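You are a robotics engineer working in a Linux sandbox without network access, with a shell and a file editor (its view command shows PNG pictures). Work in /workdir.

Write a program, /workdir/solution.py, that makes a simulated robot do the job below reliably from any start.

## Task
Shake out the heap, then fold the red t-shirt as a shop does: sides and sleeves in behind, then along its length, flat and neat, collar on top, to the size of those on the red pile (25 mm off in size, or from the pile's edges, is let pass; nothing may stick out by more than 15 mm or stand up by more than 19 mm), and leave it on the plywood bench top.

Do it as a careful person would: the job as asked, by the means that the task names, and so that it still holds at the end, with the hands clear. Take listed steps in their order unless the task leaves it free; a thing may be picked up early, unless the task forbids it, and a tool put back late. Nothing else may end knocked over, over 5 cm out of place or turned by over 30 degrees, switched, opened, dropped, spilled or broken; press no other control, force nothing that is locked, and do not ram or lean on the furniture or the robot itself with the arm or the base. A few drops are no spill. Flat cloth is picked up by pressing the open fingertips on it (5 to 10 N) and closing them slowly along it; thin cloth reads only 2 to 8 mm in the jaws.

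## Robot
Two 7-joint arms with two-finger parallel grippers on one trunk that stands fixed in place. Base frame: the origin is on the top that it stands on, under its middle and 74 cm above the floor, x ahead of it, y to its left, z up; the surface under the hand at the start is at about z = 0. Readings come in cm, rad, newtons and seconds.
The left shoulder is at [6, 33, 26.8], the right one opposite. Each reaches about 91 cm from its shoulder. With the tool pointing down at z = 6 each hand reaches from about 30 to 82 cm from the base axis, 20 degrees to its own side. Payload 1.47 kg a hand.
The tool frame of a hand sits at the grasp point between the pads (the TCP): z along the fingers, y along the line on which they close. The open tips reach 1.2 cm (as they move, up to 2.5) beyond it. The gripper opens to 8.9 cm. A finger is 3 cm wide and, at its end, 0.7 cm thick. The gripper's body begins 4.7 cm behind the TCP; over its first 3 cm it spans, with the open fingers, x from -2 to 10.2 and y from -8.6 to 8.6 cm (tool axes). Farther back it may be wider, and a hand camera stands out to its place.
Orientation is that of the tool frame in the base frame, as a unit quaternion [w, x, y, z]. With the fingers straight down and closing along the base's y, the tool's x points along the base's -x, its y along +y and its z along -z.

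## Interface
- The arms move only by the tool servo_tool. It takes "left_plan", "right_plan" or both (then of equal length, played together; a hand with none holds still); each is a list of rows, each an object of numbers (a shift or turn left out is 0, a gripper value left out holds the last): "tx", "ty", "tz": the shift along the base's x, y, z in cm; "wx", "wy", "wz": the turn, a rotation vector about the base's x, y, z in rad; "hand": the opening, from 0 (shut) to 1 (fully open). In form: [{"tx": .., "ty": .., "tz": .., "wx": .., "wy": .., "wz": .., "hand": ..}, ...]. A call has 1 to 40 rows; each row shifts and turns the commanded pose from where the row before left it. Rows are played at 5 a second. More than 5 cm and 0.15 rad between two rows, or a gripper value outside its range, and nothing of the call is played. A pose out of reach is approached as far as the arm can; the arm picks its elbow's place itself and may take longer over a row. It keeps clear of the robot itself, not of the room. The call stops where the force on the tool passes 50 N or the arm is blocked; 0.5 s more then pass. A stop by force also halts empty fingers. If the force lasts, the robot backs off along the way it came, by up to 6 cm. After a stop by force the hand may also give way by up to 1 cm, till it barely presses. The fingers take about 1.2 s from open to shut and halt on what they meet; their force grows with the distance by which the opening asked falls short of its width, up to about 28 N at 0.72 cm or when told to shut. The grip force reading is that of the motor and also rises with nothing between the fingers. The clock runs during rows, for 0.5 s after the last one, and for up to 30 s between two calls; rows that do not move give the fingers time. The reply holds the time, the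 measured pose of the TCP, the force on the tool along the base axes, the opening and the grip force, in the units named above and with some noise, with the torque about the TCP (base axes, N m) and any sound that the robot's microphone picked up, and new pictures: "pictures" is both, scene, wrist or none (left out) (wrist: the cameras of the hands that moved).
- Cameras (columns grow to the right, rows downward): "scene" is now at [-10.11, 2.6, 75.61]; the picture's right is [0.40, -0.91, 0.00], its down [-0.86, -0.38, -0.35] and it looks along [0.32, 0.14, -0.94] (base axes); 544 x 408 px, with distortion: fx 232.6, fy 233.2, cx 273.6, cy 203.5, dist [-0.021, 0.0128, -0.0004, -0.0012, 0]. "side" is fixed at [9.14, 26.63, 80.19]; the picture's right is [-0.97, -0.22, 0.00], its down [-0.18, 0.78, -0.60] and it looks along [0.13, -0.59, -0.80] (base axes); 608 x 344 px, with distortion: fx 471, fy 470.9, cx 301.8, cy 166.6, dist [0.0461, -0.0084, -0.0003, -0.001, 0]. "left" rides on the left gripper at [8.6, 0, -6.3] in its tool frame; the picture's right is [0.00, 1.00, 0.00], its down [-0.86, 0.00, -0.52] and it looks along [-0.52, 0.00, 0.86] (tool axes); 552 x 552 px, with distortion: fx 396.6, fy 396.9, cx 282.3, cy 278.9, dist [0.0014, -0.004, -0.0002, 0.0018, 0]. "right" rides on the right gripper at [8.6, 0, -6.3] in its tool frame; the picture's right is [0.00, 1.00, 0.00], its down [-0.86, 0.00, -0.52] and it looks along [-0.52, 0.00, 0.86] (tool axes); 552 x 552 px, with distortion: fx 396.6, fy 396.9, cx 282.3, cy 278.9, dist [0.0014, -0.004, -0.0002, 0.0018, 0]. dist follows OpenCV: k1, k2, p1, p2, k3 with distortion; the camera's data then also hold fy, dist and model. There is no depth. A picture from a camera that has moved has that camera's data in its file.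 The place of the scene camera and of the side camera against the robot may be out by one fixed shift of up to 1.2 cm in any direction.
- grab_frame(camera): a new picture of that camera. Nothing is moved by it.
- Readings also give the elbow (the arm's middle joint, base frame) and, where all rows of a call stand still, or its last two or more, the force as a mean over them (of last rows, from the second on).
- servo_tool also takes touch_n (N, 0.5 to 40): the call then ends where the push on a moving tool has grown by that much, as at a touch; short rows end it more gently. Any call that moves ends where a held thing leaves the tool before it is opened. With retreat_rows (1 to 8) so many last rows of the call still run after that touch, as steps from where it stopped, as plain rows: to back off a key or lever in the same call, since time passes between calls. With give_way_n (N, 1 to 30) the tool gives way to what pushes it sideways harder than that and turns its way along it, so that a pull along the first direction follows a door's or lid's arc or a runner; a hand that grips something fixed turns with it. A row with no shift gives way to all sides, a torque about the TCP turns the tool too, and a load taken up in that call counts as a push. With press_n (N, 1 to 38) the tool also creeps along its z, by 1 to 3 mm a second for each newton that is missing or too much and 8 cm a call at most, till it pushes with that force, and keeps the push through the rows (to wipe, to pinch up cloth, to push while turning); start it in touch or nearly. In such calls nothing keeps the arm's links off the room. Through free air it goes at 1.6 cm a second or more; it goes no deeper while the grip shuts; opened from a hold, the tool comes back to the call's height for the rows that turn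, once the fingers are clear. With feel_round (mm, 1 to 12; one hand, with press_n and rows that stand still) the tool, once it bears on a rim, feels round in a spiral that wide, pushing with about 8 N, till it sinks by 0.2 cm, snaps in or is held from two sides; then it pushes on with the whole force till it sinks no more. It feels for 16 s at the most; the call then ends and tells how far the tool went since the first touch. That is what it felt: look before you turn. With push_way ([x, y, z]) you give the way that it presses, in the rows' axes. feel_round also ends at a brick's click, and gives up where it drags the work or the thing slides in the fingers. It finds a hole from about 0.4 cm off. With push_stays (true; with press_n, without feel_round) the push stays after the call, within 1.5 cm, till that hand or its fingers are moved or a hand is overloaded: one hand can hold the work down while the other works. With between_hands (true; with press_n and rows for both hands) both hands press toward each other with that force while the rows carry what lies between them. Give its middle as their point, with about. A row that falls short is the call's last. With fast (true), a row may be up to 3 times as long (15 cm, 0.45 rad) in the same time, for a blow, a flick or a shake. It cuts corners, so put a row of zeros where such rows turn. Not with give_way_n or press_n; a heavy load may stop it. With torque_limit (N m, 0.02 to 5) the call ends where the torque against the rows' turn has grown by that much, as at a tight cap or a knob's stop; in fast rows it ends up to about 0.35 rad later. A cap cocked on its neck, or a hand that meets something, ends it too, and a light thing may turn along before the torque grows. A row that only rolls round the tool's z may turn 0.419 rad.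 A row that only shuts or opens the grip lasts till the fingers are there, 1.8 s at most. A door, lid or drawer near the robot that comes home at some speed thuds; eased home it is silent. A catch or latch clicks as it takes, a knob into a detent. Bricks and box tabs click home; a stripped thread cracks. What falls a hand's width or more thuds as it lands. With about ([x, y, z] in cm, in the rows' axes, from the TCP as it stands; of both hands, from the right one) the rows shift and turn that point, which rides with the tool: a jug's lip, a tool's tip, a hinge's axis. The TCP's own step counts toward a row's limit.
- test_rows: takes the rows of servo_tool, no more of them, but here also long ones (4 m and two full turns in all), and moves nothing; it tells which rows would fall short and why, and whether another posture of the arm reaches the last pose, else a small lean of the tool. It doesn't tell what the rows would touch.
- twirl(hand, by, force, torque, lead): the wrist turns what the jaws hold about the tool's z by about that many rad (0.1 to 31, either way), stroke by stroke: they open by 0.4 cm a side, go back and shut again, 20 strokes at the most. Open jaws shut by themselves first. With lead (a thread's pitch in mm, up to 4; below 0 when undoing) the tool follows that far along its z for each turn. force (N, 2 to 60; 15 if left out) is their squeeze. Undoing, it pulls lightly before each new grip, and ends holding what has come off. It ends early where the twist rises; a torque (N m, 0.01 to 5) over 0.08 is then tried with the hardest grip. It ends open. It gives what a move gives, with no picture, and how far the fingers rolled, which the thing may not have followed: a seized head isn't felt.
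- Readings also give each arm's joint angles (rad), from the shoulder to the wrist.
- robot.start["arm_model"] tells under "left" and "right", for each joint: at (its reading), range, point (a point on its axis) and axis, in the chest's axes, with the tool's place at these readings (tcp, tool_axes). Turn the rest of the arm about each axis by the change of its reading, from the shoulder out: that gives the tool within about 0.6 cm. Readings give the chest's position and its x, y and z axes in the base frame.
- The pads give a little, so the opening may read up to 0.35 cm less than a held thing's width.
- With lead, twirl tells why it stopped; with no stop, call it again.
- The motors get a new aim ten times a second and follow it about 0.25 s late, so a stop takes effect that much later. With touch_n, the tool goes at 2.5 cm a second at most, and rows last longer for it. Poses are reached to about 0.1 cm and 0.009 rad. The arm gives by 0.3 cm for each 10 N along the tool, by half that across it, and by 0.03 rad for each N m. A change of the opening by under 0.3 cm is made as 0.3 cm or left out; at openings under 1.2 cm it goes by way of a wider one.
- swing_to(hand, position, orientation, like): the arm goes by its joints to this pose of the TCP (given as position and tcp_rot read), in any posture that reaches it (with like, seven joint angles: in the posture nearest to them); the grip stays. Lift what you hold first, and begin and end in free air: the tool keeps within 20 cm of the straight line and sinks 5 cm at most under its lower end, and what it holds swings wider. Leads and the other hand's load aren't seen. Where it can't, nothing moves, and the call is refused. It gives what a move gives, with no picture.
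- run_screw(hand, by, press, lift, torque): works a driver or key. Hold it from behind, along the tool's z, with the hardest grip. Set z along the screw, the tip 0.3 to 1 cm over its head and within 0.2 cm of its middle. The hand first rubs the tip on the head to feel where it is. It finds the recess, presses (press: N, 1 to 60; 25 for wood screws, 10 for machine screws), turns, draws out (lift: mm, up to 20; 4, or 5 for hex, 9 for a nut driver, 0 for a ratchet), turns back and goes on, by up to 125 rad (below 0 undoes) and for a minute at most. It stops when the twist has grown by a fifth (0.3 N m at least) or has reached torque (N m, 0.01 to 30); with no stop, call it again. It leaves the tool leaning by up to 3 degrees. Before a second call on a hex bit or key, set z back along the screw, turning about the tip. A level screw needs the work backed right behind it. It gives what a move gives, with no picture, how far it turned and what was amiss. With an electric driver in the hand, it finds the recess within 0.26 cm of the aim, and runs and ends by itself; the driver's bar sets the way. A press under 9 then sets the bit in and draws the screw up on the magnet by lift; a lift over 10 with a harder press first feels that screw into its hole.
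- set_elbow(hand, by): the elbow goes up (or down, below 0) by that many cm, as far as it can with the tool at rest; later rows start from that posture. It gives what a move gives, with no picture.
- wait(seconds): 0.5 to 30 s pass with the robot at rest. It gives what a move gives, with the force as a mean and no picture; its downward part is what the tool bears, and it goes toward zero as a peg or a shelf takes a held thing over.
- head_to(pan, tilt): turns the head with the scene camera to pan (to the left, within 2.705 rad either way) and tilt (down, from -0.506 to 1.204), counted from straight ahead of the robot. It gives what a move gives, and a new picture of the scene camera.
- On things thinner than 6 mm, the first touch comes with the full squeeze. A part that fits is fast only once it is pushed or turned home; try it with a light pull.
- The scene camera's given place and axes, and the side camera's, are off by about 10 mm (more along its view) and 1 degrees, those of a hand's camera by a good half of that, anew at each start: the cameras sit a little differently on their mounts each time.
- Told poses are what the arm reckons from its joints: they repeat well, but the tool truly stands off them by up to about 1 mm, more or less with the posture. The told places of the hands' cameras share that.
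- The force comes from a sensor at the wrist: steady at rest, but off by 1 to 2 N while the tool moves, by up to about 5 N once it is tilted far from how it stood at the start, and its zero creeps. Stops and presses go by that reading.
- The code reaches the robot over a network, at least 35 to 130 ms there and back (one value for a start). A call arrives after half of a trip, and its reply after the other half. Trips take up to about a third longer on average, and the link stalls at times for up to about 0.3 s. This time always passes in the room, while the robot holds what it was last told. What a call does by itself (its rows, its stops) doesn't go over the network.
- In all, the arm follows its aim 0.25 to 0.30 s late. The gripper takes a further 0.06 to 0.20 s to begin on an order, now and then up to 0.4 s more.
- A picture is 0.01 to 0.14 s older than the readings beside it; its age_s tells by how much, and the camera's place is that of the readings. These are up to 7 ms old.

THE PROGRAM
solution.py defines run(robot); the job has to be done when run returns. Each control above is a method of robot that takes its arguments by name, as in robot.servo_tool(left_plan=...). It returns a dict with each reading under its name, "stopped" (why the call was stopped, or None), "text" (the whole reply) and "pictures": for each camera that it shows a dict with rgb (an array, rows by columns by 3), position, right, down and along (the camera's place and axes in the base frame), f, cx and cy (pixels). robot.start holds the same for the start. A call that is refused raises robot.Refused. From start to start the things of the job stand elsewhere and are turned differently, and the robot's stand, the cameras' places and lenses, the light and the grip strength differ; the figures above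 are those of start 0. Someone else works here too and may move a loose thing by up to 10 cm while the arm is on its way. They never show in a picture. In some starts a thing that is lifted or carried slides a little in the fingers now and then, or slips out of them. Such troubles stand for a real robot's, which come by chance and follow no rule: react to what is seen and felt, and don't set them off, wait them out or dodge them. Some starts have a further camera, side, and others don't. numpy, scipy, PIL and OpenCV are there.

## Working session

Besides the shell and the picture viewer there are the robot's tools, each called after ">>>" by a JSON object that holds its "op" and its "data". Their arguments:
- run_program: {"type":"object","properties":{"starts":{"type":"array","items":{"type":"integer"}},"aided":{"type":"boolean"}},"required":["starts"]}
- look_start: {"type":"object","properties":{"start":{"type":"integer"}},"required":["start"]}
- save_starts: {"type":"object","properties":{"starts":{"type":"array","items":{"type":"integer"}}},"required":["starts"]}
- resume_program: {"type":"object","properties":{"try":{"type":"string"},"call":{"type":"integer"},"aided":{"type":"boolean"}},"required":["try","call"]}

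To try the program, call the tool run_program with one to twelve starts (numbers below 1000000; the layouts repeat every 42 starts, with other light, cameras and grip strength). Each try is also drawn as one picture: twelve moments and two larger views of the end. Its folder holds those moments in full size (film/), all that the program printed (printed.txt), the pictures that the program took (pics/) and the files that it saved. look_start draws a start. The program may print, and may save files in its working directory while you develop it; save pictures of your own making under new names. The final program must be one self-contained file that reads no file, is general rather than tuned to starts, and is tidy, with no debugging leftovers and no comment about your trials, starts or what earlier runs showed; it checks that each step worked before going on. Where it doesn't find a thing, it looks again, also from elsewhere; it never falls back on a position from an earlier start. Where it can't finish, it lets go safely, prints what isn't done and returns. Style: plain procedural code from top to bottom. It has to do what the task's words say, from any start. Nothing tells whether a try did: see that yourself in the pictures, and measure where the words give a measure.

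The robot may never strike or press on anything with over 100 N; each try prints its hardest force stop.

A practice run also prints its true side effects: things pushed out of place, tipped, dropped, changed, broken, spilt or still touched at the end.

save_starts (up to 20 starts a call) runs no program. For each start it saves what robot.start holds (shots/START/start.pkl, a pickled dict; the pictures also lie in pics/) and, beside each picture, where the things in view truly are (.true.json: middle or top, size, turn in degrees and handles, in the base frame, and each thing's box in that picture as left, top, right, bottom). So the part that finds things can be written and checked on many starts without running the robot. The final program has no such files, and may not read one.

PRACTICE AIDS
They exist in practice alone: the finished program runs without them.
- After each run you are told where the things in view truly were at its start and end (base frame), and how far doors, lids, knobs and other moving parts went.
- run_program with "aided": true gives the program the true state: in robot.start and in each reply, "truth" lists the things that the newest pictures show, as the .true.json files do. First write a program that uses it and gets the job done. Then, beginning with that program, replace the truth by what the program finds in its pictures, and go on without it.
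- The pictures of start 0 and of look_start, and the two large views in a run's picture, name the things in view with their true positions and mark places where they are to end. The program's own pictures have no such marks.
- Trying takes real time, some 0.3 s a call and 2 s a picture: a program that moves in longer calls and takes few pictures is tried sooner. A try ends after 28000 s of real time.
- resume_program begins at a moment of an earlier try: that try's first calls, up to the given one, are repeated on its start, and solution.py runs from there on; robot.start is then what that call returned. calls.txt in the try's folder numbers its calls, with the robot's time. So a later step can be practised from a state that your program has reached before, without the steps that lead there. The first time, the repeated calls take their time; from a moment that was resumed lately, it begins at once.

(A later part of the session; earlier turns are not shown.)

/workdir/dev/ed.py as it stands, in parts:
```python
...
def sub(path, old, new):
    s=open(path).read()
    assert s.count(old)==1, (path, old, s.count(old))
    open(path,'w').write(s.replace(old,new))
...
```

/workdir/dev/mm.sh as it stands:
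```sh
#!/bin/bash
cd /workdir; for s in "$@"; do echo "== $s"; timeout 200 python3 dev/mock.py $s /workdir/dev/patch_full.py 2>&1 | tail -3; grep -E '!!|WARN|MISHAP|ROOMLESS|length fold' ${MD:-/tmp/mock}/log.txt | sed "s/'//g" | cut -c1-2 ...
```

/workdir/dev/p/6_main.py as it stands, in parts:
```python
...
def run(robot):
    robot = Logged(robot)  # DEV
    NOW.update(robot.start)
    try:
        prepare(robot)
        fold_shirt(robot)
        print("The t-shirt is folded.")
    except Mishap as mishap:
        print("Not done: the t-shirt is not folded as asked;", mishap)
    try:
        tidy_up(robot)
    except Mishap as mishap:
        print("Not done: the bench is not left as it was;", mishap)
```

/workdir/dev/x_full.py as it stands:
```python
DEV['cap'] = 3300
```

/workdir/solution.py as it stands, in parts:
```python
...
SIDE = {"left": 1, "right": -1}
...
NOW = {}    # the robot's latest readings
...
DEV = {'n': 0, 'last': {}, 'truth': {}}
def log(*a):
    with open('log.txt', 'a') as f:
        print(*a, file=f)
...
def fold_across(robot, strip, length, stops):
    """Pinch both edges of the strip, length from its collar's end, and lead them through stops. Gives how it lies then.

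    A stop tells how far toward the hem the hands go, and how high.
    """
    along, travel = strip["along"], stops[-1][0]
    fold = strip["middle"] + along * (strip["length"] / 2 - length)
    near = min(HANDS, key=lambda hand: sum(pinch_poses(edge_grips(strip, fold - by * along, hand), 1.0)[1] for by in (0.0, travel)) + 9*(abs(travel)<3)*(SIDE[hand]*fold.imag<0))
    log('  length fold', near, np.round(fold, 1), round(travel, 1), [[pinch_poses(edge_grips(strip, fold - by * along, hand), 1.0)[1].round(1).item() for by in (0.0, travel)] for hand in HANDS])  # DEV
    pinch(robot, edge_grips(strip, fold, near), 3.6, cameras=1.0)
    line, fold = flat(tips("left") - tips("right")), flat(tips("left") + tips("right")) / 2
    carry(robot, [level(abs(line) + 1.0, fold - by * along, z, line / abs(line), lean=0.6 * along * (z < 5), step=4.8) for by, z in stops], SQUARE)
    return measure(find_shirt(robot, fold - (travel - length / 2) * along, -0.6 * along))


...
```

```bash
cd /workdir; cat dev/p/4_shirt.py; cat dev/devhead.py
```

```text
# ---------------------------------------------------------------- reading the lying shirt
# Places on the bench are complex numbers here, x + iy; so are places on the shirt: up from the hem + i * across.

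CUT = np.array([0, 24.2j, 40 + 24.3j, 38.2 + 28.8j, 50 + 37j, 62 + 21.4j, 67.2 + 10j, 68.7 + 8.2j, 67.1 + 5.5j, 66.4])   # half the outline
NECK_RIB = np.array([[65.6 + 9j, 63.6 + 8.1j, 61.7 + 6.5j, 60.2 + 4.5j], [65.6 + 6.6j, 64.2 + 5.9j, 62.9 + 4.7j, 62 + 3.2j]])   # on the front only
SLEEVE_SEAM = np.array([[60.5 + 21j, 56 + 20.5j, 50 + 20.8j, 44.5 + 22.3j]])


def flat(p):
    return np.asarray(p)[..., 0] + 1j * np.asarray(p)[..., 1]


def solid(z, height=0.0):
    return np.stack(np.broadcast_arrays(np.real(z), np.imag(z), height), -1).astype(float)


def traced(corners):
    """Points 1 cm apart round a clockwise outline, and the outward direction at each."""
    corners = np.r_[corners, corners[0]]
    along = np.r_[0, np.cumsum(abs(np.diff(corners)))]
    points = np.interp(np.arange(0.5, along[-1]), along, corners)
    ahead = np.roll(points, -1) - np.roll(points, 1)
    return points, 1j * ahead / (abs(ahead) + 1e-9)


OUTLINE, OUTWARD = traced(np.r_[CUT, CUT[-2:0:-1].conj()])
TELLING = np.where(OUTLINE.real > 60, 1.0, np.where(abs(OUTLINE.imag) > 24.2, 0.7, 0.4))   # how much a part tells of the shirt's place


def shirt_in(pictures):
    """The places on the bench that the shirt covers, and its rim as far as that is in view; None if it is not seen."""
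    points = grid(np.arange(5.0, ROOM["far"] + 8, 0.25), np.arange(*ROOM["ends"], 0.25), 0.4)
    low, high = ROOM["boxes"]["pile"]
    reds = np.where(((points > low - 1.0) & (points < high + 1.0)).all(-1), np.nan, merged(pictures, red, points))
    parts = blobs(cleaned(reds > 0.45, 3), 1000)
    if not parts:
        return None
    mask, places = parts[0].astype(np.uint8), flat(points)
    columns, rows = max(cv2.findContours(mask, cv2.RETR_EXTERNAL, cv2.CHAIN_APPROX_NONE)[0], key=len)[::-1, 0].T
    rim, outward = traced(cv2.blur(np.c_[places[rows, columns].real, places[rows, columns].imag], (1, 3)) @ [1, 1j])
    cells = (rim - places[0, 0]) / 0.25
    cells = np.round(cells.real).astype(int), np.round(cells.imag).astype(int)
    seen = cv2.dilate(np.isnan(reds).astype(np.uint8), np.ones((7, 7), np.uint8))[cells] == 0
    disc = cv2.getStructuringElement(cv2.MORPH_ELLIPSE, (41, 41)).astype(np.float32)
    fill = cv2.filter2D(mask.astype(np.float32), -1, disc / disc.sum(), borderType=cv2.BORDER_CONSTANT)[cells]
    if seen.sum() < 20:
        return None
    return {"places": places[parts[0]], "area": mask.sum() / 16, "rim": rim[seen], "outward": outward[seen], "fill": fill[seen],
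            "seen": seen.mean(), "pictures": pictures}


def settle(shirt, weights, origin, turn):
    """Shift and turn the weighted parts of the outline onto the rim. Gives the new origin and turn, and how well each point fits."""
    points, outward = OUTLINE[weights > 0], OUTWARD[weights > 0]
    fits = np.zeros(len(OUTLINE))
    for reach in (3.0, 3.0, 2.0, 2.0, 1.5, 1.5):
        placed = origin + turn * points
        gaps = abs(placed[:, None] - shirt["rim"]) + 6 * over(abs(turn * outward[:, None] - shirt["outward"]) - 0.45)
        nearest = gaps.argmin(1)
        fits[weights > 0] = 1 / (1 + (gaps.min(1) / reach) ** 4)
        normal, pivot, trust = shirt["outward"][nearest].conj(), placed.mean(), (weights * fits)[weights > 0]
        effects = np.c_[normal.real, -normal.imag, (0.05j * (placed - pivot) * normal).real]
        step = np.linalg.solve(effects.T * trust @ effects + 0.3 * np.eye(3), effects.T * trust @ ((shirt["rim"][nearest] - placed) * normal).real)
        origin, turn = pivot + step[0] + 1j * step[1] + (origin - pivot) * np.exp(0.05j * step[2]), turn * np.exp(0.05j * step[2])
    return origin, turn, fits


def placings(shirt):
    """The likeliest ways in which the whole outline may lie along parts of the rim, as origin and turn."""
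    pivot = 50.0
    needed = shirt["outward"][:, None] / OUTWARD
    rim, point = np.indices(needed.shape).reshape(2, -1)
    steps = np.round(np.degrees(np.angle(needed.ravel())) / 4).astype(int)
    corner, votes = shirt["rim"].mean() - 60 - 60j, np.zeros(90 * 120 * 120)
    for slant in range(-4, 5):
        step = (steps + slant) % 90
        place = shirt["rim"][rim] - np.exp(1j * np.radians(4 * np.arange(90)))[step] * (OUTLINE[point] - pivot) - corner
        cell = (step * 120 + np.clip(place.real, 0, 119).astype(int)) * 120 + np.clip(place.imag, 0, 119).astype(int)
        votes += np.bincount(cell, TELLING[point], len(votes))
    votes = np.array([cv2.GaussianBlur(layer, (0, 0), 1.0)[3:-3, 3:-3] for layer in votes.reshape(90, 120, 120).astype(np.float32)])
    found = []
    for _ in range(6):
        step, row, column = np.unravel_index(votes.argmax(), votes.shape)
        turn = np.exp(1j * np.radians(4 * step))
        found.append((corner + row + 3.5 + 1j * (column + 3.5) - pivot * turn, turn))
        votes[np.arange(step - 4, step + 5) % 90, max(row - 9, 0):row + 10, max(column - 9, 0):column + 10] = 0
    return found


def beside_seams(picture, origin, turn, seams, reach, step, gap):
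    """How light the cloth is left of seams, on them and right of them, for each shift of the seams up to reach."""
    lines = np.array([np.interp(np.linspace(0, 3, 24), range(4), seam) for seam in seams])
    aside = gap * 1j * np.exp(1j * np.angle(np.gradient(lines, axis=1))).ravel()
    shifts = flat(grid(*[np.arange(-reach, reach + 0.01, step)] * 2, 0)).reshape(-1, 1)
    return [100 * sample(picture, log_colours(picture)[..., 0], solid(origin + turn * (lines.ravel() + shifts + k * aside), 0.4)) for k in (-1, 0, 1)]


def seam_depth(pictures, origin, turn, side):
    """How much darker the cloth is along one sleeve's seam than close beside it, in percent."""
    depths = [0.0]
    for picture in pictures:
        left, on, right = beside_seams(picture, origin, turn, SLEEVE_SEAM.real + 1j * side * SLEEVE_SEAM.imag, 0.9, 0.15, 0.5)
        depths.append(np.median(np.nan_to_num(np.minimum(left, right) - on, nan=-1.0), axis=1).max())
    return max(depths)


def neck_rib(pictures, origin, turn, side):
    """How much darker the cloth is along both edges of the front's neck rib, on one side, than beside them, in percent."""
    seams, depths = NECK_RIB.real + 1j * side * NECK_RIB.imag, [0.0]
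    for picture, twist in product(pictures, np.exp(1j * np.radians([-14, -7, 0, 7, 14]))):
        left, on, right = beside_seams(picture, origin, turn, seams.mean() + (seams - seams.mean()) * twist, 1.6, 0.13, 0.4)
        dips = np.clip(np.nan_to_num((left + right) / 2 - on, nan=-1.0), -4.0, 4.0)
        depths.append(dips.reshape(len(dips), 2, -1).mean(-1).min(1).max())
    return max(depths)


def read_shoulders(shirt):
    """Grips on both shoulders and how much speaks for the front being up; None unless the shoulders and the collar lie open."""
    finds = []
    for start in placings(shirt):
        origin, turn, whole = settle(shirt, TELLING, *start)
        origin, turn, fits = settle(shirt, 1.0 * (OUTLINE.real > 55), origin, turn)
        worse = min(fits[(side * OUTLINE.imag > 0) & (OUTLINE.real > 61)].mean() for side in (1, -1))
        seam = max(seam_depth(shirt["pictures"], origin, turn, side) for side in (1, -1))
        finds.append(((whole @ TELLING + 3 * min(seam, 6.0) + 30 * worse) * (worse > 0.6), origin, turn))
        DEV.setdefault('finds', []).append((finds[-1][0], (origin, turn), worse, seam))  # DEV
    log('  cuts', [(round(f[0]), round(float(f[2]), 2), round(float(f[3]), 1)) for f in sorted(DEV['finds'][-6:], key=lambda f: -f[0])[:3]])  # DEV
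    score, origin, turn = max(finds, key=lambda find: find[0])
    if score < 90:
        return None
    grips = {hand: across_edge(*edge_at(shirt, origin + turn * (62.3 - 20.5j * SIDE[hand]))) for hand in HANDS}
    ribs = [neck_rib(shirt["pictures"], origin, turn, side) for side in (1, -1)]
    log('  ribs', np.round(ribs, 1), 'turn', np.degrees(np.angle(turn)).round(), 'truly', truth() and (np.diff(flat(truth()['own_corners'])[[3, 2]])[0] / turn).imag < 0)  # DEV
    return {"grips": grips, "cameras": -turn, "front": np.clip(0.5 * (sum(ribs) - 3.2), -1.0, 1.0)}


def read_spread(shirt, held):
    """Where the near side's fold begins and ends on the shirt that lies across the bench, and how much speaks for the front being up.

    held is how far to the left its far shoulder was let go.
    """
    side, line = SIDE[ROOM["collar"]], ROOM["size"][1] / 2 + 0.5
    top = (OUTLINE.real > 62.5) & (side * OUTLINE.imag > -9)
    weights = top + 0.15 * ((OUTLINE.real > 55) & (side * OUTLINE.imag > 19))
    highest, corner = shirt["rim"][(side * shirt["rim"].imag).argmax()], corner_of(shirt, -0.8 - 1j * side)[0]
    finds = []
    for turn, shift in product(1j * side * np.exp(1j * np.radians([-12, -4, 4, 12])), np.arange(-12.0, 17.0, 4.0)):
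        origin, turn, fits = settle(shirt, weights, highest + shift - turn * 67.5, turn)
        neck = origin + 66.4 * turn
        unlikely = (0.8 * min(over(abs(side * (neck.imag - held) - 0.4) - 3.5), 8.0) + 0.6 * over(abs(neck.real - corner.real - 25.0) - 6.0)
                    + 0.5 * over(abs(np.degrees(np.angle(turn / (1j * side)))) - 8.0))
        finds.append((fits @ weights - unlikely, origin, turn, fits))
    _, origin, turn, fits = max(finds, key=lambda find: find[0])
    ring = shirt["rim"][abs(abs(shirt["rim"] - corner) - (24.2 - line + 0.4 * TAPER)) < 1.0]
    edge, inward = edge_at(shirt, max(ring, key=lambda place: place.real - side * place.imag, default=corner))
    shoulder, hem, rib = origin + turn * (62.8 + 1j * side * line), edge + 2.0 * inward, neck_rib(shirt["pictures"], origin, turn, side)
    log('  spread', np.round(origin, 1), np.degrees(np.angle(turn)).round(1), 'fits', fits[top].mean().round(2), 'off', round((origin + 62 * turn).imag - held, 1), 'area', round(shirt['area']), 'hem', np.round([corner, hem, (hem - origin) / turn], 1), 'length', round(abs(shoulder - hem), 1), 'rib', round(float(rib), 1), true_front_up())  # DEV
    if fits[top & (side * OUTLINE.imag > -3)].mean() < 0.8 or shirt["area"] < 1900:
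        raise Mishap("the shirt does not lie spread out")
    return {"shoulder": shoulder, "hem": hem, "front": min(rib - 1.2, 0.8)}


def corner_of(shirt, way):
    """The corner of the lying shirt that is farthest along way, the sharper the better, and the direction from it inward."""
    tip = shirt["rim"][((shirt["rim"] / way).real * abs(way) - 14 * shirt["fill"]).argmax()]
    return edge_at(shirt, tip)


def edge_at(shirt, place):
    """The point of the shirt's rim that is nearest to a place, and the direction from it inward."""
    tip = shirt["rim"][abs(shirt["rim"] - place).argmin()]
    inward = shirt["places"][abs(shirt["places"] - tip) < 6.0].mean() - tip
    return tip, inward / abs(inward)


def sleeve_tip(shirt):
    """The sleeve's tip that hung lowest, and the direction inward: the nearest corner, unless a straight hem runs from that."""
    rim, (corner, inward) = shirt["rim"], corner_of(shirt, -1.0)
    side = np.sign(2 * corner.imag - rim.imag.min() - rim.imag.max())
    along_hem = max(rim[abs(abs(rim - corner) - 24.0) < 1.0], key=lambda place: side * place.imag, default=corner)
    crooked = abs(np.linspace(corner, along_hem, 20)[:, None] - rim).min(1).max()
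    return corner_of(shirt, -1.0 - 1j * side) if crooked < 1.5 else (corner, inward)


def across_edge(tip, inward):
    """The grip that pinches up a ridge from a point of the rim inward: its place, and the direction in which the jaws close."""
    return tip + 2.6 * inward, 1j * inward


def creases(pictures, points):
    """How much the shading changes from place to place on a grid of points, in percent; the worst few are left out."""
    changes = []
    for picture in pictures:
        shade = 100 * sample(picture, log_colours(picture)[..., 0], points)
        seen = np.isfinite(shade)
        fine, broad = (cv2.GaussianBlur(np.nan_to_num(shade), (0, 0), blur) / (cv2.GaussianBlur(np.float32(seen), (0, 0), blur) + 1e-6) for blur in (1.5, 7))
        changes.append(seen * abs(fine - broad))
    return np.percentile(np.max(changes, axis=0), 98)


def measure(shirt):
    """The rectangle of the folded shirt: its middle, the direction of its collar and its size; and how neat it is."""
    along = 1j * SIDE[ROOM["collar"]]
    for _ in range(2):
        rim, outward = shirt["rim"] / along, shirt["outward"] / along
        flanks = [rim[side * outward.imag > 0.9] for side in (1, -1)]
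        if min(map(len, flanks)) < 15:
            raise Mishap("the shirt has no straight sides")
        slopes = np.array([np.polyfit(flank.real, flank.imag, 1)[0] for flank in flanks])
        along *= np.exp(1j * slopes.mean())
    rim, outward = shirt["rim"] / along, shirt["outward"] / along
    reaches = [(rim / way).real[(outward / way).real > 0.7] for way in (1, -1, 1j, -1j)]
    if min(map(len, reaches)) < 10:
        raise Mishap("the shirt has no square ends")
    edges = top, bottom, left, right = [np.percentile(reach, share) for reach, share in zip(reaches, (90, 50, 50, 50))]
    beyond = max((rim / way).real.max() - edge for way, edge in zip((1, -1, 1j, -1j), edges))
    middle, collar = along * (top - bottom + 1j * (left - right)) / 2, 1.0 * (OUTLINE.real > 65.5)
    origin, turn, fits = settle(shirt, collar, middle + along * ((top + bottom) / 2 - 68.2), along)
    face = along * flat(grid(np.arange(2.0 - bottom, top - 12.0, 0.25), np.arange(2.0 - right, left - 2.0, 0.25), 0))
    found = {"middle": middle, "along": along, "rim": shirt["rim"], "length": top + bottom, "width": left + right, "beyond": beyond,
             "collar": fits @ collar / collar.sum(), "rib": min(neck_rib(shirt["pictures"], origin, turn, side) for side in (1, -1)),
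             "creases": creases(shirt["pictures"], solid(face, 1.0))}
    log('  measured', {k: np.round(v, 2 if k in ('collar', 'along') else 1).item() for k, v in found.items() if k != 'rim'}, 'taper', round(float(np.diff(slopes)[0] * -68), 1), 'neck', np.round((origin + turn * 66.4 - middle) / along, 1), 'spreads', [np.round(np.percentile(r, [0, 10, 90, 100]) - np.median(r), 1).tolist() for r in reaches])  # DEV
    return found


def relief(pictures, folded):
    """Places on the folded shirt and its height there: that at which pictures taken a little apart agree on the knit."""
    half = folded["length"] / 2, folded["width"] / 2
    own = flat(grid(*[np.arange(-size - 7.0, size + 7.0, 0.1) for size in half], 0))
    places, heights, agreement = folded["middle"] + folded["along"] * own, np.arange(-1.0, 7.0, 0.15), []
    shades = [np.log(picture["rgb"].astype(np.float32) @ np.float32([0.7, 0.2, 0.1]) + 4) for picture in pictures]
    knits = [np.clip(cv2.GaussianBlur(shade, (0, 0), 0.7) - cv2.GaussianBlur(shade, (0, 0), 3.5), -0.03, 0.03) for shade in shades]
    for height in heights:
        layers = np.nan_to_num([sample(picture, knit, solid(places, height)) for picture, knit in zip(pictures, knits)])
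        shared, each = (cv2.GaussianBlur(power, (0, 0), 8.0)[::5, ::5] for power in (layers.sum(0) ** 2, (layers ** 2).sum(0)))
        agreement.append(shared / (each + 1e-9))
    found = cv2.medianBlur(heights[np.argmax(agreement, 0)].astype(np.float32), 5)
    outside = np.maximum(abs(own.real) - half[0], abs(own.imag) - half[1])[::5, ::5]
    DEV['relief'] = found - np.median(found[outside > 3.0]), outside, np.max(agreement, 0)  # DEV
    return places[::5, ::5][outside < -1.8], found[outside < -1.8] - np.median(found[outside > 3.0])


def faults(folded, length, width, loose):
    """What is amiss with the folded shirt. loose is how much may be off in size, stick out, and be creased."""
    checks = {"its length is off": abs(folded["length"] - length) > loose[0],
              "its width is off": abs(folded["width"] - width) > loose[0],
              "something sticks out": folded["beyond"] > loose[1],
              "something stands up": folded.get("bump", 0.0) > 1.8,
              "its collar does not lie flat on top": folded["collar"] < 0.8,
              "it is creased": folded["creases"] > loose[2]}
    return ", ".join(fault for fault, found in checks.items() if found)
import time as _time, sys as _sys, pickle as _pickle
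np.set_printoptions(suppress=True, precision=1, linewidth=200)
DEV = {'n': 0, 'last': {}, 'truth': {}}
def log(*a):
    with open('log.txt', 'a') as f:
        print(*a, file=f)
def truth(name='red t-shirt'):
    for k, v in DEV['truth'].items():
        if k.startswith(name): return v
def _note(r, tag, args=None):
    t = _time.time()
    log(f"#{DEV['n']} [{t-DEV.setdefault('t0',t):5.0f} cpu {_time.process_time():.1f}] {r.get('clock')} {tag} {r.get('stopped') or ''} {'WARN ' + str(DEV['warn']) if DEV.get('warn') else ''} {'SOUND '+str([l for l in r['text'].splitlines() if 'sound' in l or 'heard' in l]) if ('sound' in r['text'] or 'heard' in r['text']) else ''}")
    with open('calls.pkl', 'ab') as f:
        _pickle.dump(dict({k: v for k, v in r.items() if k != 'pictures'}, n=DEV['n'], tag=tag, args=args, pictures={c: {k: v for k, v in p.items() if k != 'rgb'} for c, p in (r.get('pictures') or {}).items()},
                          ROOM=dict(ROOM) if r.get('pictures') else None), f)
    if args and 'carry' in tag and 'left_plan' in args and 'right_plan' in args: log('      yawed', [round(np.degrees(sum(w['wz'] for w in args[h + '_plan']))) for h in HANDS], 'fingers', [np.round(Rotation.from_quat(np.roll(r[h+'_tcp_rot'], -1)).as_matrix()[:2, 2], 1).tolist() for h in HANDS], 'jaws', [round(np.degrees(np.arctan(np.divide(*Rotation.from_quat(np.roll(r[h+'_tcp_rot'], -1)).as_matrix()[1::-1, 1] + 1e-6)))) for h in HANDS])
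    DEV['n'] += 1; DEV['warn'] = {}
    for h in HANDS:
        if h + '_position' not in r: continue
        v = np.r_[r[h + '_joint angles'], r[h + '_grip_width']]
        if h not in DEV['last'] or np.abs(v - DEV['last'][h]).max() > 0.01:
            log(f"    {h[0]} {r[h+'_position']} F {r.get(h+'_mean force', r[h+'_wrist_force'])} w {r[h+'_grip_width']}/{r[h+'_grasp_force']} q {[round(v,1) for v in r[h+'_joint angles']]} el {[round(v) for v in r[h+'_elbow']]} off {np.linalg.norm(posture(h, np.array(r[h+'_position']), Rotation.from_quat(np.roll(r[h+'_tcp_rot'], -1)).as_matrix())[0][2] - r[h+'_elbow']):.0f} tilt {angle(Rotation.from_quat(np.roll(r[h+'_tcp_rot'], -1)).as_matrix()[:,2], -UP):.0f}")
        DEV['last'][h] = v
    if r.get('pictures'):
        for th in r.get('truth', []):
            DEV['truth'][th['name']] = th
            if th['name'] == 'red t-shirt': log('    T', th['own_corners'], 'neck', th['neck'], 'open', th['lies_open'], 'top', th['top_z'], 'box', th.get('corners') if th['lies_open'] < 0.62 and th['top_z'] < 9 else '', {k: v for k, v in th.items() if k not in ('name', 'own_corners', 'neck', 'lies_open', 'top_z', 'box', 'corners', 'centre')} or '')
            if th['name'].startswith('washing') and th['centre'] != DEV.get('basket'):
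                DEV['basket'] = th['centre']; log('    B', th['centre'], th['yaw'], 'tilt', th['tilt'])
class Logged:
    def __init__(s, robot):
        s._r = robot; s.start = robot.start; s.Refused = robot.Refused
        _note(robot.start, 'start')
    def __getattr__(s, name):
        f = getattr(s._r, name)
        def call(**k):
            fr = _sys._getframe(1); names = []
            while fr and fr.f_code.co_name != 'run' and len(names) < 7:
                names.append(fr.f_code.co_name); fr = fr.f_back
            n = len(k.get('left_plan') or k.get('right_plan') or [])
            try: r = f(**k)
            except s.Refused as e:
                log('REFUSED', name, names, e); raise
            _note(r, f"{name if name != 'servo_tool' else str(n)+'rows'} {'<'.join(x for x in names if x not in ('move', 'call', 'play', 'raise_elbows'))}", k)
            return r
        return call
def log_plan(hand, depth, short, balls, clash, way):
    v = {'walls': (depth.max(), 0.5), 'short': (short.max(), 2.5), 'clash': (clash, 2)}
    for name, (low, high) in ROOM['boxes'].items():
        d = over(BALL_RADII - np.linalg.norm(over(low - balls) + over(balls - high), axis=-1))[..., 3:].max(0)
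        v[f'{name}/{d.argmax()+3}'] = d.max(), 1.0
    W = DEV.setdefault('warn', {})
    for k, (x, lim) in v.items():
        if x > lim: W[hand[0] + ' ' + k] = max(round(float(x), 1), W.get(hand[0] + ' ' + k, 0))
    if way[1]: W[hand[0] + ' long'] = 1
def log_grip(hand):
    if not truth(): return
    d = np.linalg.norm(np.array(truth()['own_corners']) - tips(hand), axis=1)
    log('  grip', hand, ['H0', 'H1', 'S1', 'S0'][d.argmin()], round(d.min(), 1))
def true_front_up():
    if not truth(): return None
    c = np.array(truth()['own_corners'])
    return np.cross(c[1] - c[0], np.array(truth()['neck']) - c[:2].mean(0))[2] > 0
def late(more):
    return _time.time() - DEV['t0'] > DEV.get('cap', 1e9) + more
```

```bash
cd /workdir; ls runs | tail -14; for d in runs/030_start*; do echo "$d: $(grep -c 'lay_strip' $d/log.txt) strip calls; first spread at $(grep -m1 'lay_spread' $d/log.txt | awk '{print $5}' ) ; $(grep MISHAP $d/log.txt | cut -c1-60 | tr '\n' ';')"; done; cat dev/flow.py | head -40
```

```text
029_start75
029_start79
030_start101
030_start42
030_start44
030_start45
030_start46
030_start48
030_start50
030_start52
030_start53
030_start55
030_start56
030_start67
runs/030_start101: 0 strip calls; first spread at  ; MISHAP the shoulders were not found;
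runs/030_start42: 0 strip calls; first spread at  ; MISHAP the fingers did not catch the shirt;MISHAP the shoulders were not found;
runs/030_start44: 0 strip calls; first spread at  ; MISHAP the shoulders were not found;
runs/030_start45: 0 strip calls; first spread at  ; MISHAP a move stopped in row 16 (right hand): the held thing;MISHAP the shoulders were not found;
runs/030_start46: 9 strip calls; first spread at 10.9] ; MISHAP its width is off;
runs/030_start48: 7 strip calls; first spread at 13.0] ; MISHAP something sticks out;
runs/030_start50: 16 strip calls; first spread at 11.5] ; MISHAP its width is off;MISHAP its width is off;MISHAP the sides did not fold in neatly;
runs/030_start52: 10 strip calls; first spread at 13.5] ; 
runs/030_start53: 0 strip calls; first spread at 15.6] ; MISHAP the sides did not fold in neatly;
runs/030_start55: 0 strip calls; first spread at 16.2] ; MISHAP a move stopped in row 10 (right hand): the held thing;MISHAP the sides did not fold in neatly;MISHAP the basket's rim was missed;MISHAP the basket's rim was missed;MISHAP the basket's rim was missed;MISHAP the basket's rim was missed;MISHAP the basket's rim was missed;
runs/030_start56: 0 strip calls; first spread at  ; MISHAP the fingers did not catch the shirt;MISHAP the shirt's end was not caught;MISHAP the shoulders were not found;
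runs/030_start67: 14 strip calls; first spread at 12.2] ; MISHAP the fingers did not catch the shirt;MISHAP its width is off;MISHAP something sticks out, its collar does not lie flat on;MISHAP the sides did not fold in neatly;
"""python3 dev/flow.py RUN 'starts' : one line per event"""
import sys,re
for s in sys.argv[2].split():
    print('=====',s); last=''; out=[]; L=open(f'/workdir/runs/{sys.argv[1]}_start{s}/log.txt').read().splitlines()
    n=t=''
    for i,l in enumerate(L):
        m=re.match(r'#(\d+) \[ *(\d+) cpu [\d.]+\] ([\d.]+) (\S+) ?(\S*) ?(.*)',l)
        if m:
            n,real,t,rows,tag,rest=m.groups(); t=round(float(t))
            if rows=='6rows' and tag.startswith('pinch'):
                g=[re.search(r'^    (.) .* w ([\d.]+)/([\d.]+)',x) for x in L[i+1:i+3]]
                out.append(f"#{n}@{t} {tag.split('<')[-1] if 'take_tr' not in tag else tag.split('<')[2]}"[:60].replace('fold_shirt',tag.split('<')[1])+' '+' '.join(f'{x[1]}{x[2]}/{float(x[3]):.0f}' for x in g if x))
            if 'stopped' in rest and 'as much as' not in rest: out.append(f'\n  #{n}@{t} !!! {tag} {rest[:75]}')
        elif l.startswith('  grip'): out.append('g:'+' '.join(l.split()[2:]))
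        elif l.startswith('  length ') and 'fold' not in l: out.append('L'+l.split()[1]+'@'+str(abs(eval(l[l.index('['):])[0])))
        elif l.startswith('  cuts'): out.append(f'\n  #{n}@{t} cuts '+l[7:60]+'\n  ')
        elif l.startswith('  shoulders'): out.append(l.strip())
        elif l.startswith('  spread'): out.append(f'\n  #{n}@{t} spread '+re.sub(r'hem \[.*\] ','',l[l.index('fits'):])+'\n  ')
        elif l.startswith('  measured'): out.append(f'\n  #{n}@{t} measured '+re.sub(r"(\.\d\d)\d+",r"\1",l[l.index("'length"):l.index('spreads')].replace("'",''))+'\n  ')
        elif l.startswith('  relief'): out.append(l.strip())
        elif l.startswith('MISHAP'): out.append(f'\n  @{t} '+l[:90]+'\n  ')
    print('  '+re.sub(r'\n\s*\n','\n',' '.join(out)), '\n  end',t,'real',real)
```

```bash
cd /workdir; export OPENBLAS_NUM_THREADS=1; python3 - <<'E'
exec(open('dev/ed.py').read())
sub(C," + 9*(abs(travel)<3)*(SIDE[hand]*fold.imag<0))"," + DEV['ab']*9*(abs(travel)<3)*(SIDE[hand]*fold.imag<0))")
sub('dev/p/6_main.py',"    NOW.update(robot.start)\n","    NOW.update(robot.start)\n    DEV['ab'] = int(robot.start['pictures']['scene']['rgb'].sum()) % 2; log('AB', DEV['ab'])  # DEV\n")
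E
echo "DEV['cap'] = 2100" > dev/x_full.py; dev/mk.sh dev/x_full.py; rm -rf dev/p_031; cp -r dev/p dev/p_031; python3 -c "import ast;ast.parse(open('solution.py').read())"; MD=/tmp/mock1 W=1 N=9 timeout 250 dev/mm.sh 1 2>&1 | tail -12
```

```text
== 1
The t-shirt is folded.
  length fold left (42.7-21.3j) 1.0 [[0.1, 0.1], [1.5, 1.6]]
  !! {arms: (1.7, 10)} of 14
#71 [   10 cpu 10.0] 173.5 14rows pinch<fold_across<fold_length<fold_shirt  WARN {l clash: 5.1, r clash: 5.1} 
#72 [   10 cpu 10.0] 174.9 4rows pinch<fold_across<fold_length<fold_shirt  WARN {l clash: 2.1, r clash: 2.1} 
  !! {arms: (1.0, 1)} of 13
#73 [   10 cpu 10.3] 178.1 13rows carry<fold_across<fold_length<fold_shirt  WARN {l clash: 5.6, r clash: 5.6} 
  !! {arms: (1.4, 4)} of 19
#74 [   10 cpu 10.4] 182.5 19rows look_down<find_shirt<fold_across<fold_length  WARN {l clash: 5.6, r clash: 5.6} 
  length fold left (42-4.8j) 35.3 [[0.3, 2.7], [0.3, 24.9]]
#106 [   12 cpu 12.6] 246.9 3rows tidy_up   
```

>>> {"op": "run_program", "data": {"starts": [46,48,50,52,53,67], "aided": true}}

```text
start 46: the program ran to its end; ended at 128 s after 44 calls; force stops 0; side effects: none; picture: runs/031_start46/film.png
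truly, at the start (base frame, cm): plywood bench top top [34.0, -27.0, 0.0], turned -90.0 degrees; red t-shirt middle [18.7, -10.4, 4.6], its own corners (two of the hem, then the upper outer ends) [[8.8, -6.1, 0.2], [12.0, -8.0, 0.2], [9.0, -14.3, 3.0], [9.1, -13.0, 0.4]], the middle of its top edge [24.5, -12.5, 7.9], 13% lying open; washing basket middle [43.2, 15.1, 4.3], turned 159.0 degrees; folded red t-shirt middle [15.6, -65.3, 3.7], turned -90.0 degrees; folded red t-shirt middle [17.3, -64.9, 1.7], turned -93.0 degrees
truly, at the end (base frame, cm): plywood bench top top [34.0, -27.0, 0.0], turned -90.0 degrees; red t-shirt middle [55.9, 42.9, 4.6], its own corners (two of the hem, then the upper outer ends) [[52.2, 49.2, 8.9], [50.8, 44.5, -2.5], [56.2, 15.2, 0.1], [47.9, 44.7, 2.0]], the middle of its top edge [48.1, 28.2, 0.4], 22% lying open; washing basket middle [42.3, 15.5, 4.6], turned 159.0 degrees
Not done: the t-shirt is not folded as asked; servo_tool was refused: the controller broke the call off; the robot may have moved

start 48: the program ran to its end; ended at 150 s after 51 calls; force stops 0; side effects: none; picture: runs/031_start48/film.png
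truly, at the start (base frame, cm): plywood bench top top [21.0, -8.0, 0.0], turned 90.0 degrees; red t-shirt middle [36.3, -24.6, 4.6], its own corners (two of the hem, then the upper outer ends) [[46.2, -28.9, 0.2], [43.0, -27.0, 0.2], [46.0, -20.7, 3.0], [45.9, -22.1, 0.4]], the middle of its top edge [30.5, -22.5, 7.9], 13% lying open; folded red t-shirt middle [37.3, 22.5, 3.7], turned 94.0 degrees; washing basket middle [28.5, -57.2, 4.3], turned 29.0 degrees; folded red t-shirt middle [35.8, 21.6, 1.7], turned 92.0 degrees; shirt board middle [36.7, 22.1, 0.4], turned 93.0 degrees
truly, at the end (base frame, cm): plywood bench top top [21.0, -8.0, 0.0], turned 90.0 degrees; red t-shirt middle [54.8, -30.1, 1.1], its own corners (two of the hem, then the upper outer ends) [[58.9, -74.2, 0.2], [33.4, -47.7, 0.1], [51.0, -0.4, 0.1], [44.0, -33.4, 0.1]], the middle of its top edge [62.7, -3.4, -0.4], 36% lying open; folded red t-shirt middle [37.3, 22.5, 3.7], turned 94.0 degrees; folded red t-shirt middle [35.8, 21.6, 1.7], turned 92.0 degrees; shirt board middle [36.7, 22.1, 0.4], turned 93.0 degrees; washing basket middle [28.1, -56.9, 4.4], turned 30.0 degrees
Not done: the t-shirt is not folded as asked; the shoulders were not found

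start 50: the program ran to its end; ended at 181 s after 57 calls; force stops 0; side effects: none; picture: runs/031_start50/film.png
truly, at the start (base frame, cm): plywood bench top top [34.0, -27.0, 0.0], turned -90.0 degrees; red t-shirt middle [19.4, -11.6, 4.6], its own corners (two of the hem, then the upper outer ends) [[29.2, -15.9, 0.2], [26.0, -14.0, 0.2], [29.0, -7.7, 3.0], [28.9, -9.0, 0.4]], the middle of its top edge [13.5, -9.5, 7.9], 12% lying open; folded red t-shirt middle [23.6, -68.8, 3.7], turned -80.0 degrees; folded red t-shirt middle [25.0, -67.3, 1.7], turned -83.0 degrees; shirt board middle [24.2, -68.3, 0.4], turned -81.0 degrees; washing basket middle [35.9, 17.7, 4.3], turned -162.0 degrees
truly, at the end (base frame, cm): plywood bench top top [34.0, -27.0, 0.0], turned -90.0 degrees; red t-shirt middle [63.0, -5.0, 1.7], its own corners (two of the hem, then the upper outer ends) [[43.5, 8.2, 0.2], [55.5, -34.5, 0.5], [66.2, -30.8, 0.6], [63.7, 23.3, 1.9]], the middle of its top edge [57.5, 1.2, 0.1], 35% lying open; washing basket middle [36.6, 18.3, 4.4], turned -162.0 degrees
Starting again: servo_tool was refused: the controller broke the call off; the robot may have moved
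Not done: the t-shirt is not folded as asked; the shoulders were not found

start 52: the program ran to its end; ended at 164 s after 53 calls; force stops 0; side effects: none; picture: runs/031_start52/film.png
truly, at the start (base frame, cm): plywood bench top top [34.0, -27.0, 0.0], turned -90.0 degrees; red t-shirt middle [19.4, -11.6, 4.6], its own corners (two of the hem, then the upper outer ends) [[29.2, -15.9, 0.2], [26.0, -14.0, 0.2], [29.0, -7.7, 3.0], [28.9, -9.0, 0.4]], the middle of its top edge [13.5, -9.5, 7.9], 12% lying open; washing basket middle [40.6, 21.1, 4.3], turned 161.0 degrees; folded red t-shirt middle [17.5, -68.8, 3.7], turned -78.0 degrees; folded red t-shirt middle [18.8, -67.5, 1.7], turned -81.0 degrees; shirt board middle [18.1, -68.3, 0.4], turned -80.0 degrees
truly, at the end (base frame, cm): plywood bench top top [34.0, -27.0, 0.0], turned -90.0 degrees; red t-shirt middle [57.7, 2.0, 0.8], its own corners (two of the hem, then the upper outer ends) [[64.2, -40.1, 0.6], [36.9, -12.5, 1.4], [57.6, 23.5, 0.8], [36.9, -7.1, 0.1]], the middle of its top edge [53.9, 26.4, 0.1], 45% lying open; washing basket middle [40.7, 20.9, 4.7], turned 163.0 degrees
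Not done: the t-shirt is not folded as asked; the shoulders were not found

start 53: the program ran to its end; ended at 225 s after 72 calls; force stops 0; side effects: none; picture: runs/031_start53/film.png
truly, at the start (base frame, cm): plywood bench top top [21.0, 22.0, 0.0], turned 90.0 degrees; red t-shirt middle [36.4, 5.4, 4.6], its own corners (two of the hem, then the upper outer ends) [[46.2, 1.1, 0.2], [43.0, 3.0, 0.2], [46.0, 9.3, 3.0], [45.9, 7.9, 0.4]], the middle of its top edge [30.5, 7.5, 7.9], 13% lying open; folded red t-shirt middle [32.1, 62.0, 3.7], turned 89.0 degrees; folded red t-shirt middle [30.4, 61.7, 1.7], turned 87.0 degrees; washing basket middle [30.0, -20.6, 4.3], turned 12.0 degrees; shirt board middle [31.5, 61.6, 0.4], turned 88.0 degrees
truly, at the end (base frame, cm): plywood bench top top [21.0, 22.0, 0.0], turned 90.0 degrees; red t-shirt middle [42.0, -7.5, 1.3], its own corners (two of the hem, then the upper outer ends) [[30.5, 29.5, 0.2], [52.9, 17.9, 2.8], [55.4, -31.3, 3.6], [23.2, -16.3, 0.1]], the middle of its top edge [47.1, -29.1, 0.2], 54% lying open; washing basket middle [30.5, -20.5, 5.1], turned 12.0 degrees; folded red t-shirt middle [32.1, 62.0, 3.7], turned 89.0 degrees
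Starting again: servo_tool was refused: the controller broke the call off; the robot may have moved
Starting again: an arm has no room
Not done: the t-shirt is not folded as asked; the shirt does not lie spread out

start 67: the program ran to its end; ended at 179 s after 55 calls; force stops 0; side effects: none; picture: runs/031_start67/film.png
truly, at the start (base frame, cm): plywood bench top top [21.0, 2.0, 0.0], turned 90.0 degrees; red t-shirt middle [36.6, -15.5, 4.1], its own corners (two of the hem, then the upper outer ends) [[46.1, -14.2, 0.9], [35.8, -17.7, 0.1], [45.2, -4.8, 0.8], [44.1, -21.9, 0.1]], the middle of its top edge [26.0, -12.1, 0.4], 12% lying open; washing basket middle [30.7, -53.6, 4.3], turned -4.0 degrees; folded red t-shirt middle [38.2, 33.6, 3.7], turned 90.0 degrees; folded red t-shirt middle [36.5, 33.3, 1.7], turned 87.0 degrees; shirt board middle [37.6, 33.2, 0.4], turned 89.0 degrees
truly, at the end (base frame, cm): plywood bench top top [21.0, 2.0, 0.0], turned 90.0 degrees; red t-shirt middle [50.7, -23.3, 1.0], its own corners (two of the hem, then the upper outer ends) [[62.0, -61.3, -1.1], [46.0, -29.1, 0.1], [37.2, 10.2, 0.6], [31.6, -42.7, 0.1]], the middle of its top edge [39.5, -6.3, 0.2], 41% lying open; folded red t-shirt middle [38.2, 33.6, 3.7], turned 90.0 degrees; folded red t-shirt middle [36.5, 33.3, 1.7], turned 87.0 degrees; shirt board middle [37.6, 33.2, 0.4], turned 89.0 degrees; washing basket middle [30.6, -53.7, 4.4], turned -3.0 degrees
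Starting again: servo_tool was refused: the controller broke the call off; the robot may have moved
Not done: the t-shirt is not folded as asked; the shoulders were not found
```

```bash
cd /workdir; for s in 46 48 50 52 53 67; do echo "== $s"; grep -B6 -A6 REFUSED runs/031_start$s/log.txt | cut -c1-220 | grep -v '^    T' | head -24; done
```

```text
== 46
  trailing (42-23j) 0.1
#27 [ 1322 cpu 5.1] 78.6 9rows pinch<take_trailing<take_lowest<shake_out   
    l [42.61, -22.92, 3.57] F [0.3, 0.3, 3.4] w 4.53/0.8 q [0.6, 0.9, 0.6, 1.5, -0.8, 0.8, 1.2] el [25, 16, 42] off 8 tilt 13
#28 [ 1472 cpu 5.2] 81.5 4rows pinch<take_trailing<take_lowest<shake_out   
    l [42.67, -22.96, 3.29] F [0.59, 0.78, 5.82] w 0.47/17.2 q [0.6, 0.9, 0.6, 1.5, -0.8, 0.8, 1.2] el [26, 16, 42] off 8 tilt 13
  grip left H1 2.3
REFUSED servo_tool ['call', 'play', 'move', 'look_at', 'take_trailing', 'take_lowest', 'shake_by_ends'] the controller broke the call off; the robot may have moved
MISHAP servo_tool was refused: the controller broke the call off; the robot may have moved
#29 [ 2074 cpu 6.7] 93.2 7rows put_down<tidy_up   
    l [54.12, 54.55, 41.12] F [-0.3, -0.1, -0.7] w 0.28/27.3 q [-0.5, 0.7, 0.2, 0.4, -0.2, 2.2, -0.1] el [27, 42, 45] off 1 tilt 14
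    r [26.41, -27.43, 31.54] F [0.2, -0.2, 0.3] w 3.53/0.0 q [-0.9, -1.4, 0.5, 2.5, 0.6, 1.8, -0.1] el [-10, -10, 37] off 32 tilt 7
#30 [ 2112 cpu 6.8] 95.0 set_elbow tidy_up   
    l [54.16, 54.5, 41.15] F [0.4, 0.1, -0.6] w 0.28/27.2 q [-0.4, 0.7, 0.2, 0.4, -0.2, 2.3, -0.1] el [28, 42, 45] off 1 tilt 14
== 48
== 50
  area 507
#22 [  288 cpu 3.2] 57.0 13rows pinch<pick_up<shake_out<fold_shirt   
    r [26.32, -4.55, 3.28] F [-0.2, 0.6, 1.3] w 5.99/0.3 q [-0.1, 0.3, 1.0, 2.5, -0.4, 0.8, 0.2] el [18, -30, 54] off 8 tilt 13
#23 [  530 cpu 3.4] 60.5 4rows pinch<pick_up<shake_out<fold_shirt   
    r [26.47, -4.34, 3.28] F [-0.53, 1.14, 6.7] w 1.0/27.3 q [-0.1, 0.3, 1.0, 2.5, -0.4, 0.8, 0.2] el [18, -30, 54] off 8 tilt 13
  grip right S1 4.5
REFUSED servo_tool ['call', 'play', 'move', 'look_at', 'take_trailing', 'take_lowest', 'shake_out'] the controller broke the call off; the robot may have moved
MISHAP servo_tool was refused: the controller broke the call off; the robot may have moved
#24 [ 1198 cpu 4.7] 71.7 14rows look_down<find_shirt<shake_out<fold_shirt  WARN {'r short': 8.7} 
    l [44.95, 50.98, 42.45] F [-0.1, -0.1, 0.0] w 3.48/0.1 q [-0.2, -0.1, -0.2, 1.6, -0.0, 1.7, 0.1] el [7, 34, 56] off 1 tilt 0
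    r [59.16, -23.99, 48.88] F [-0.4, 0.2, -0.1] w 3.51/0.0 q [0.1, 0.5, 0.1, 0.5, -0.1, 2.1, 0.0] el [25, -30, 49] off 0 tilt 4
  cuts [(65, 0.75, 0.4), (0, 0.16, 0.3), (0, 0.59, 0.0)]
== 52
== 53
    l [28.47, 21.4, 59.11] F [-0.3, 0.0, 1.1] w 3.46/0.1 q [0.3, -0.6, 0.2, 1.5, -0.1, 1.9, 0.7] el [-6, 35, 54] off 7 tilt 20
#23 [  304 cpu 3.0] 57.0 10rows pinch<pick_up<shake_out<fold_shirt   
    r [43.05, -2.92, 3.22] F [-0.1, 0.4, 2.0] w 5.98/0.7 q [0.1, 0.4, 0.6, 2.2, -0.4, 0.6, 1.8] el [22, -28, 52] off 6 tilt 0
#24 [  486 cpu 3.1] 60.0 4rows pinch<pick_up<shake_out<fold_shirt   
    r [43.29, -2.72, 3.25] F [0.89, 1.11, 6.56] w 1.08/21.5 q [0.1, 0.4, 0.6, 2.2, -0.4, 0.6, 1.8] el [22, -28, 52] off 6 tilt 0
  grip right H0 4.8
REFUSED servo_tool ['call', 'play', 'move', 'look_at', 'take_trailing', 'take_lowest', 'shake_out'] the controller broke the call off; the robot may have moved
MISHAP servo_tool was refused: the controller broke the call off; the robot may have moved
#25 [ 1108 cpu 4.4] 72.3 11rows look_down<find_shirt<shake_out<fold_shirt   
    l [38.03, 27.14, 44.91] F [-0.5, 0.1, 0.9] w 3.46/0.0 q [0.2, -0.5, 0.0, 1.9, -0.0, 1.6, 0.6] el [-4, 35, 55] off 0 tilt 8
    r [43.06, -28.75, 63.2] F [-0.3, 0.1, 0.1] w 3.57/0.1 q [0.0, 0.2, 0.2, 0.4, -0.1, 2.4, -1.1] el [18, -32, 54] off 1 tilt 9
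  cuts [(0, 0.01, 0.0), (0, 0.05, 0.0), (0, 0.53, 0.0)]
== 67
  area 450
#22 [  287 cpu 3.6] 56.6 11rows pinch<pick_up<shake_out<fold_shirt   
    r [43.04, -4.56, 3.14] F [-0.2, -0.2, 0.4] w 6.05/0.3 q [0.5, 0.3, 0.1, 2.3, -0.1, 0.6, -0.3] el [18, -25, 53] off 1 tilt 0
#23 [  468 cpu 3.7] 59.9 4rows pinch<pick_up<shake_out<fold_shirt   
    r [43.1, -4.36, 2.93] F [-1.81, 0.36, 6.81] w 0.65/17.5 q [0.5, 0.3, 0.1, 2.3, -0.1, 0.5, -0.4] el [18, -25, 53] off 1 tilt 0
  grip right S1 2.2
REFUSED servo_tool ['call', 'play', 'move', 'look_at', 'take_trailing', 'take_lowest', 'shake_out'] the controller broke the call off; the robot may have moved
MISHAP servo_tool was refused: the controller broke the call off; the robot may have moved
#24 [ 1098 cpu 5.1] 71.5 13rows look_down<find_shirt<shake_out<fold_shirt   
    l [45.31, 34.01, 42.4] F [0.6, 0.5, 0.0] w 3.47/0.1 q [-0.1, -0.2, 0.1, 1.7, 0.0, 1.7, -0.0] el [4, 32, 57] off 1 tilt 0
    r [55.64, -45.55, 52.02] F [0.0, 0.0, 0.1] w 3.47/0.0 q [-0.1, 0.5, -0.3, 0.4, 0.2, 2.1, 0.1] el [25, -37, 50] off 1 tilt 4
  cuts [(64, 0.69, 0.0), (0, 0.03, 0.0), (0, 0.04, 0.0)]
```

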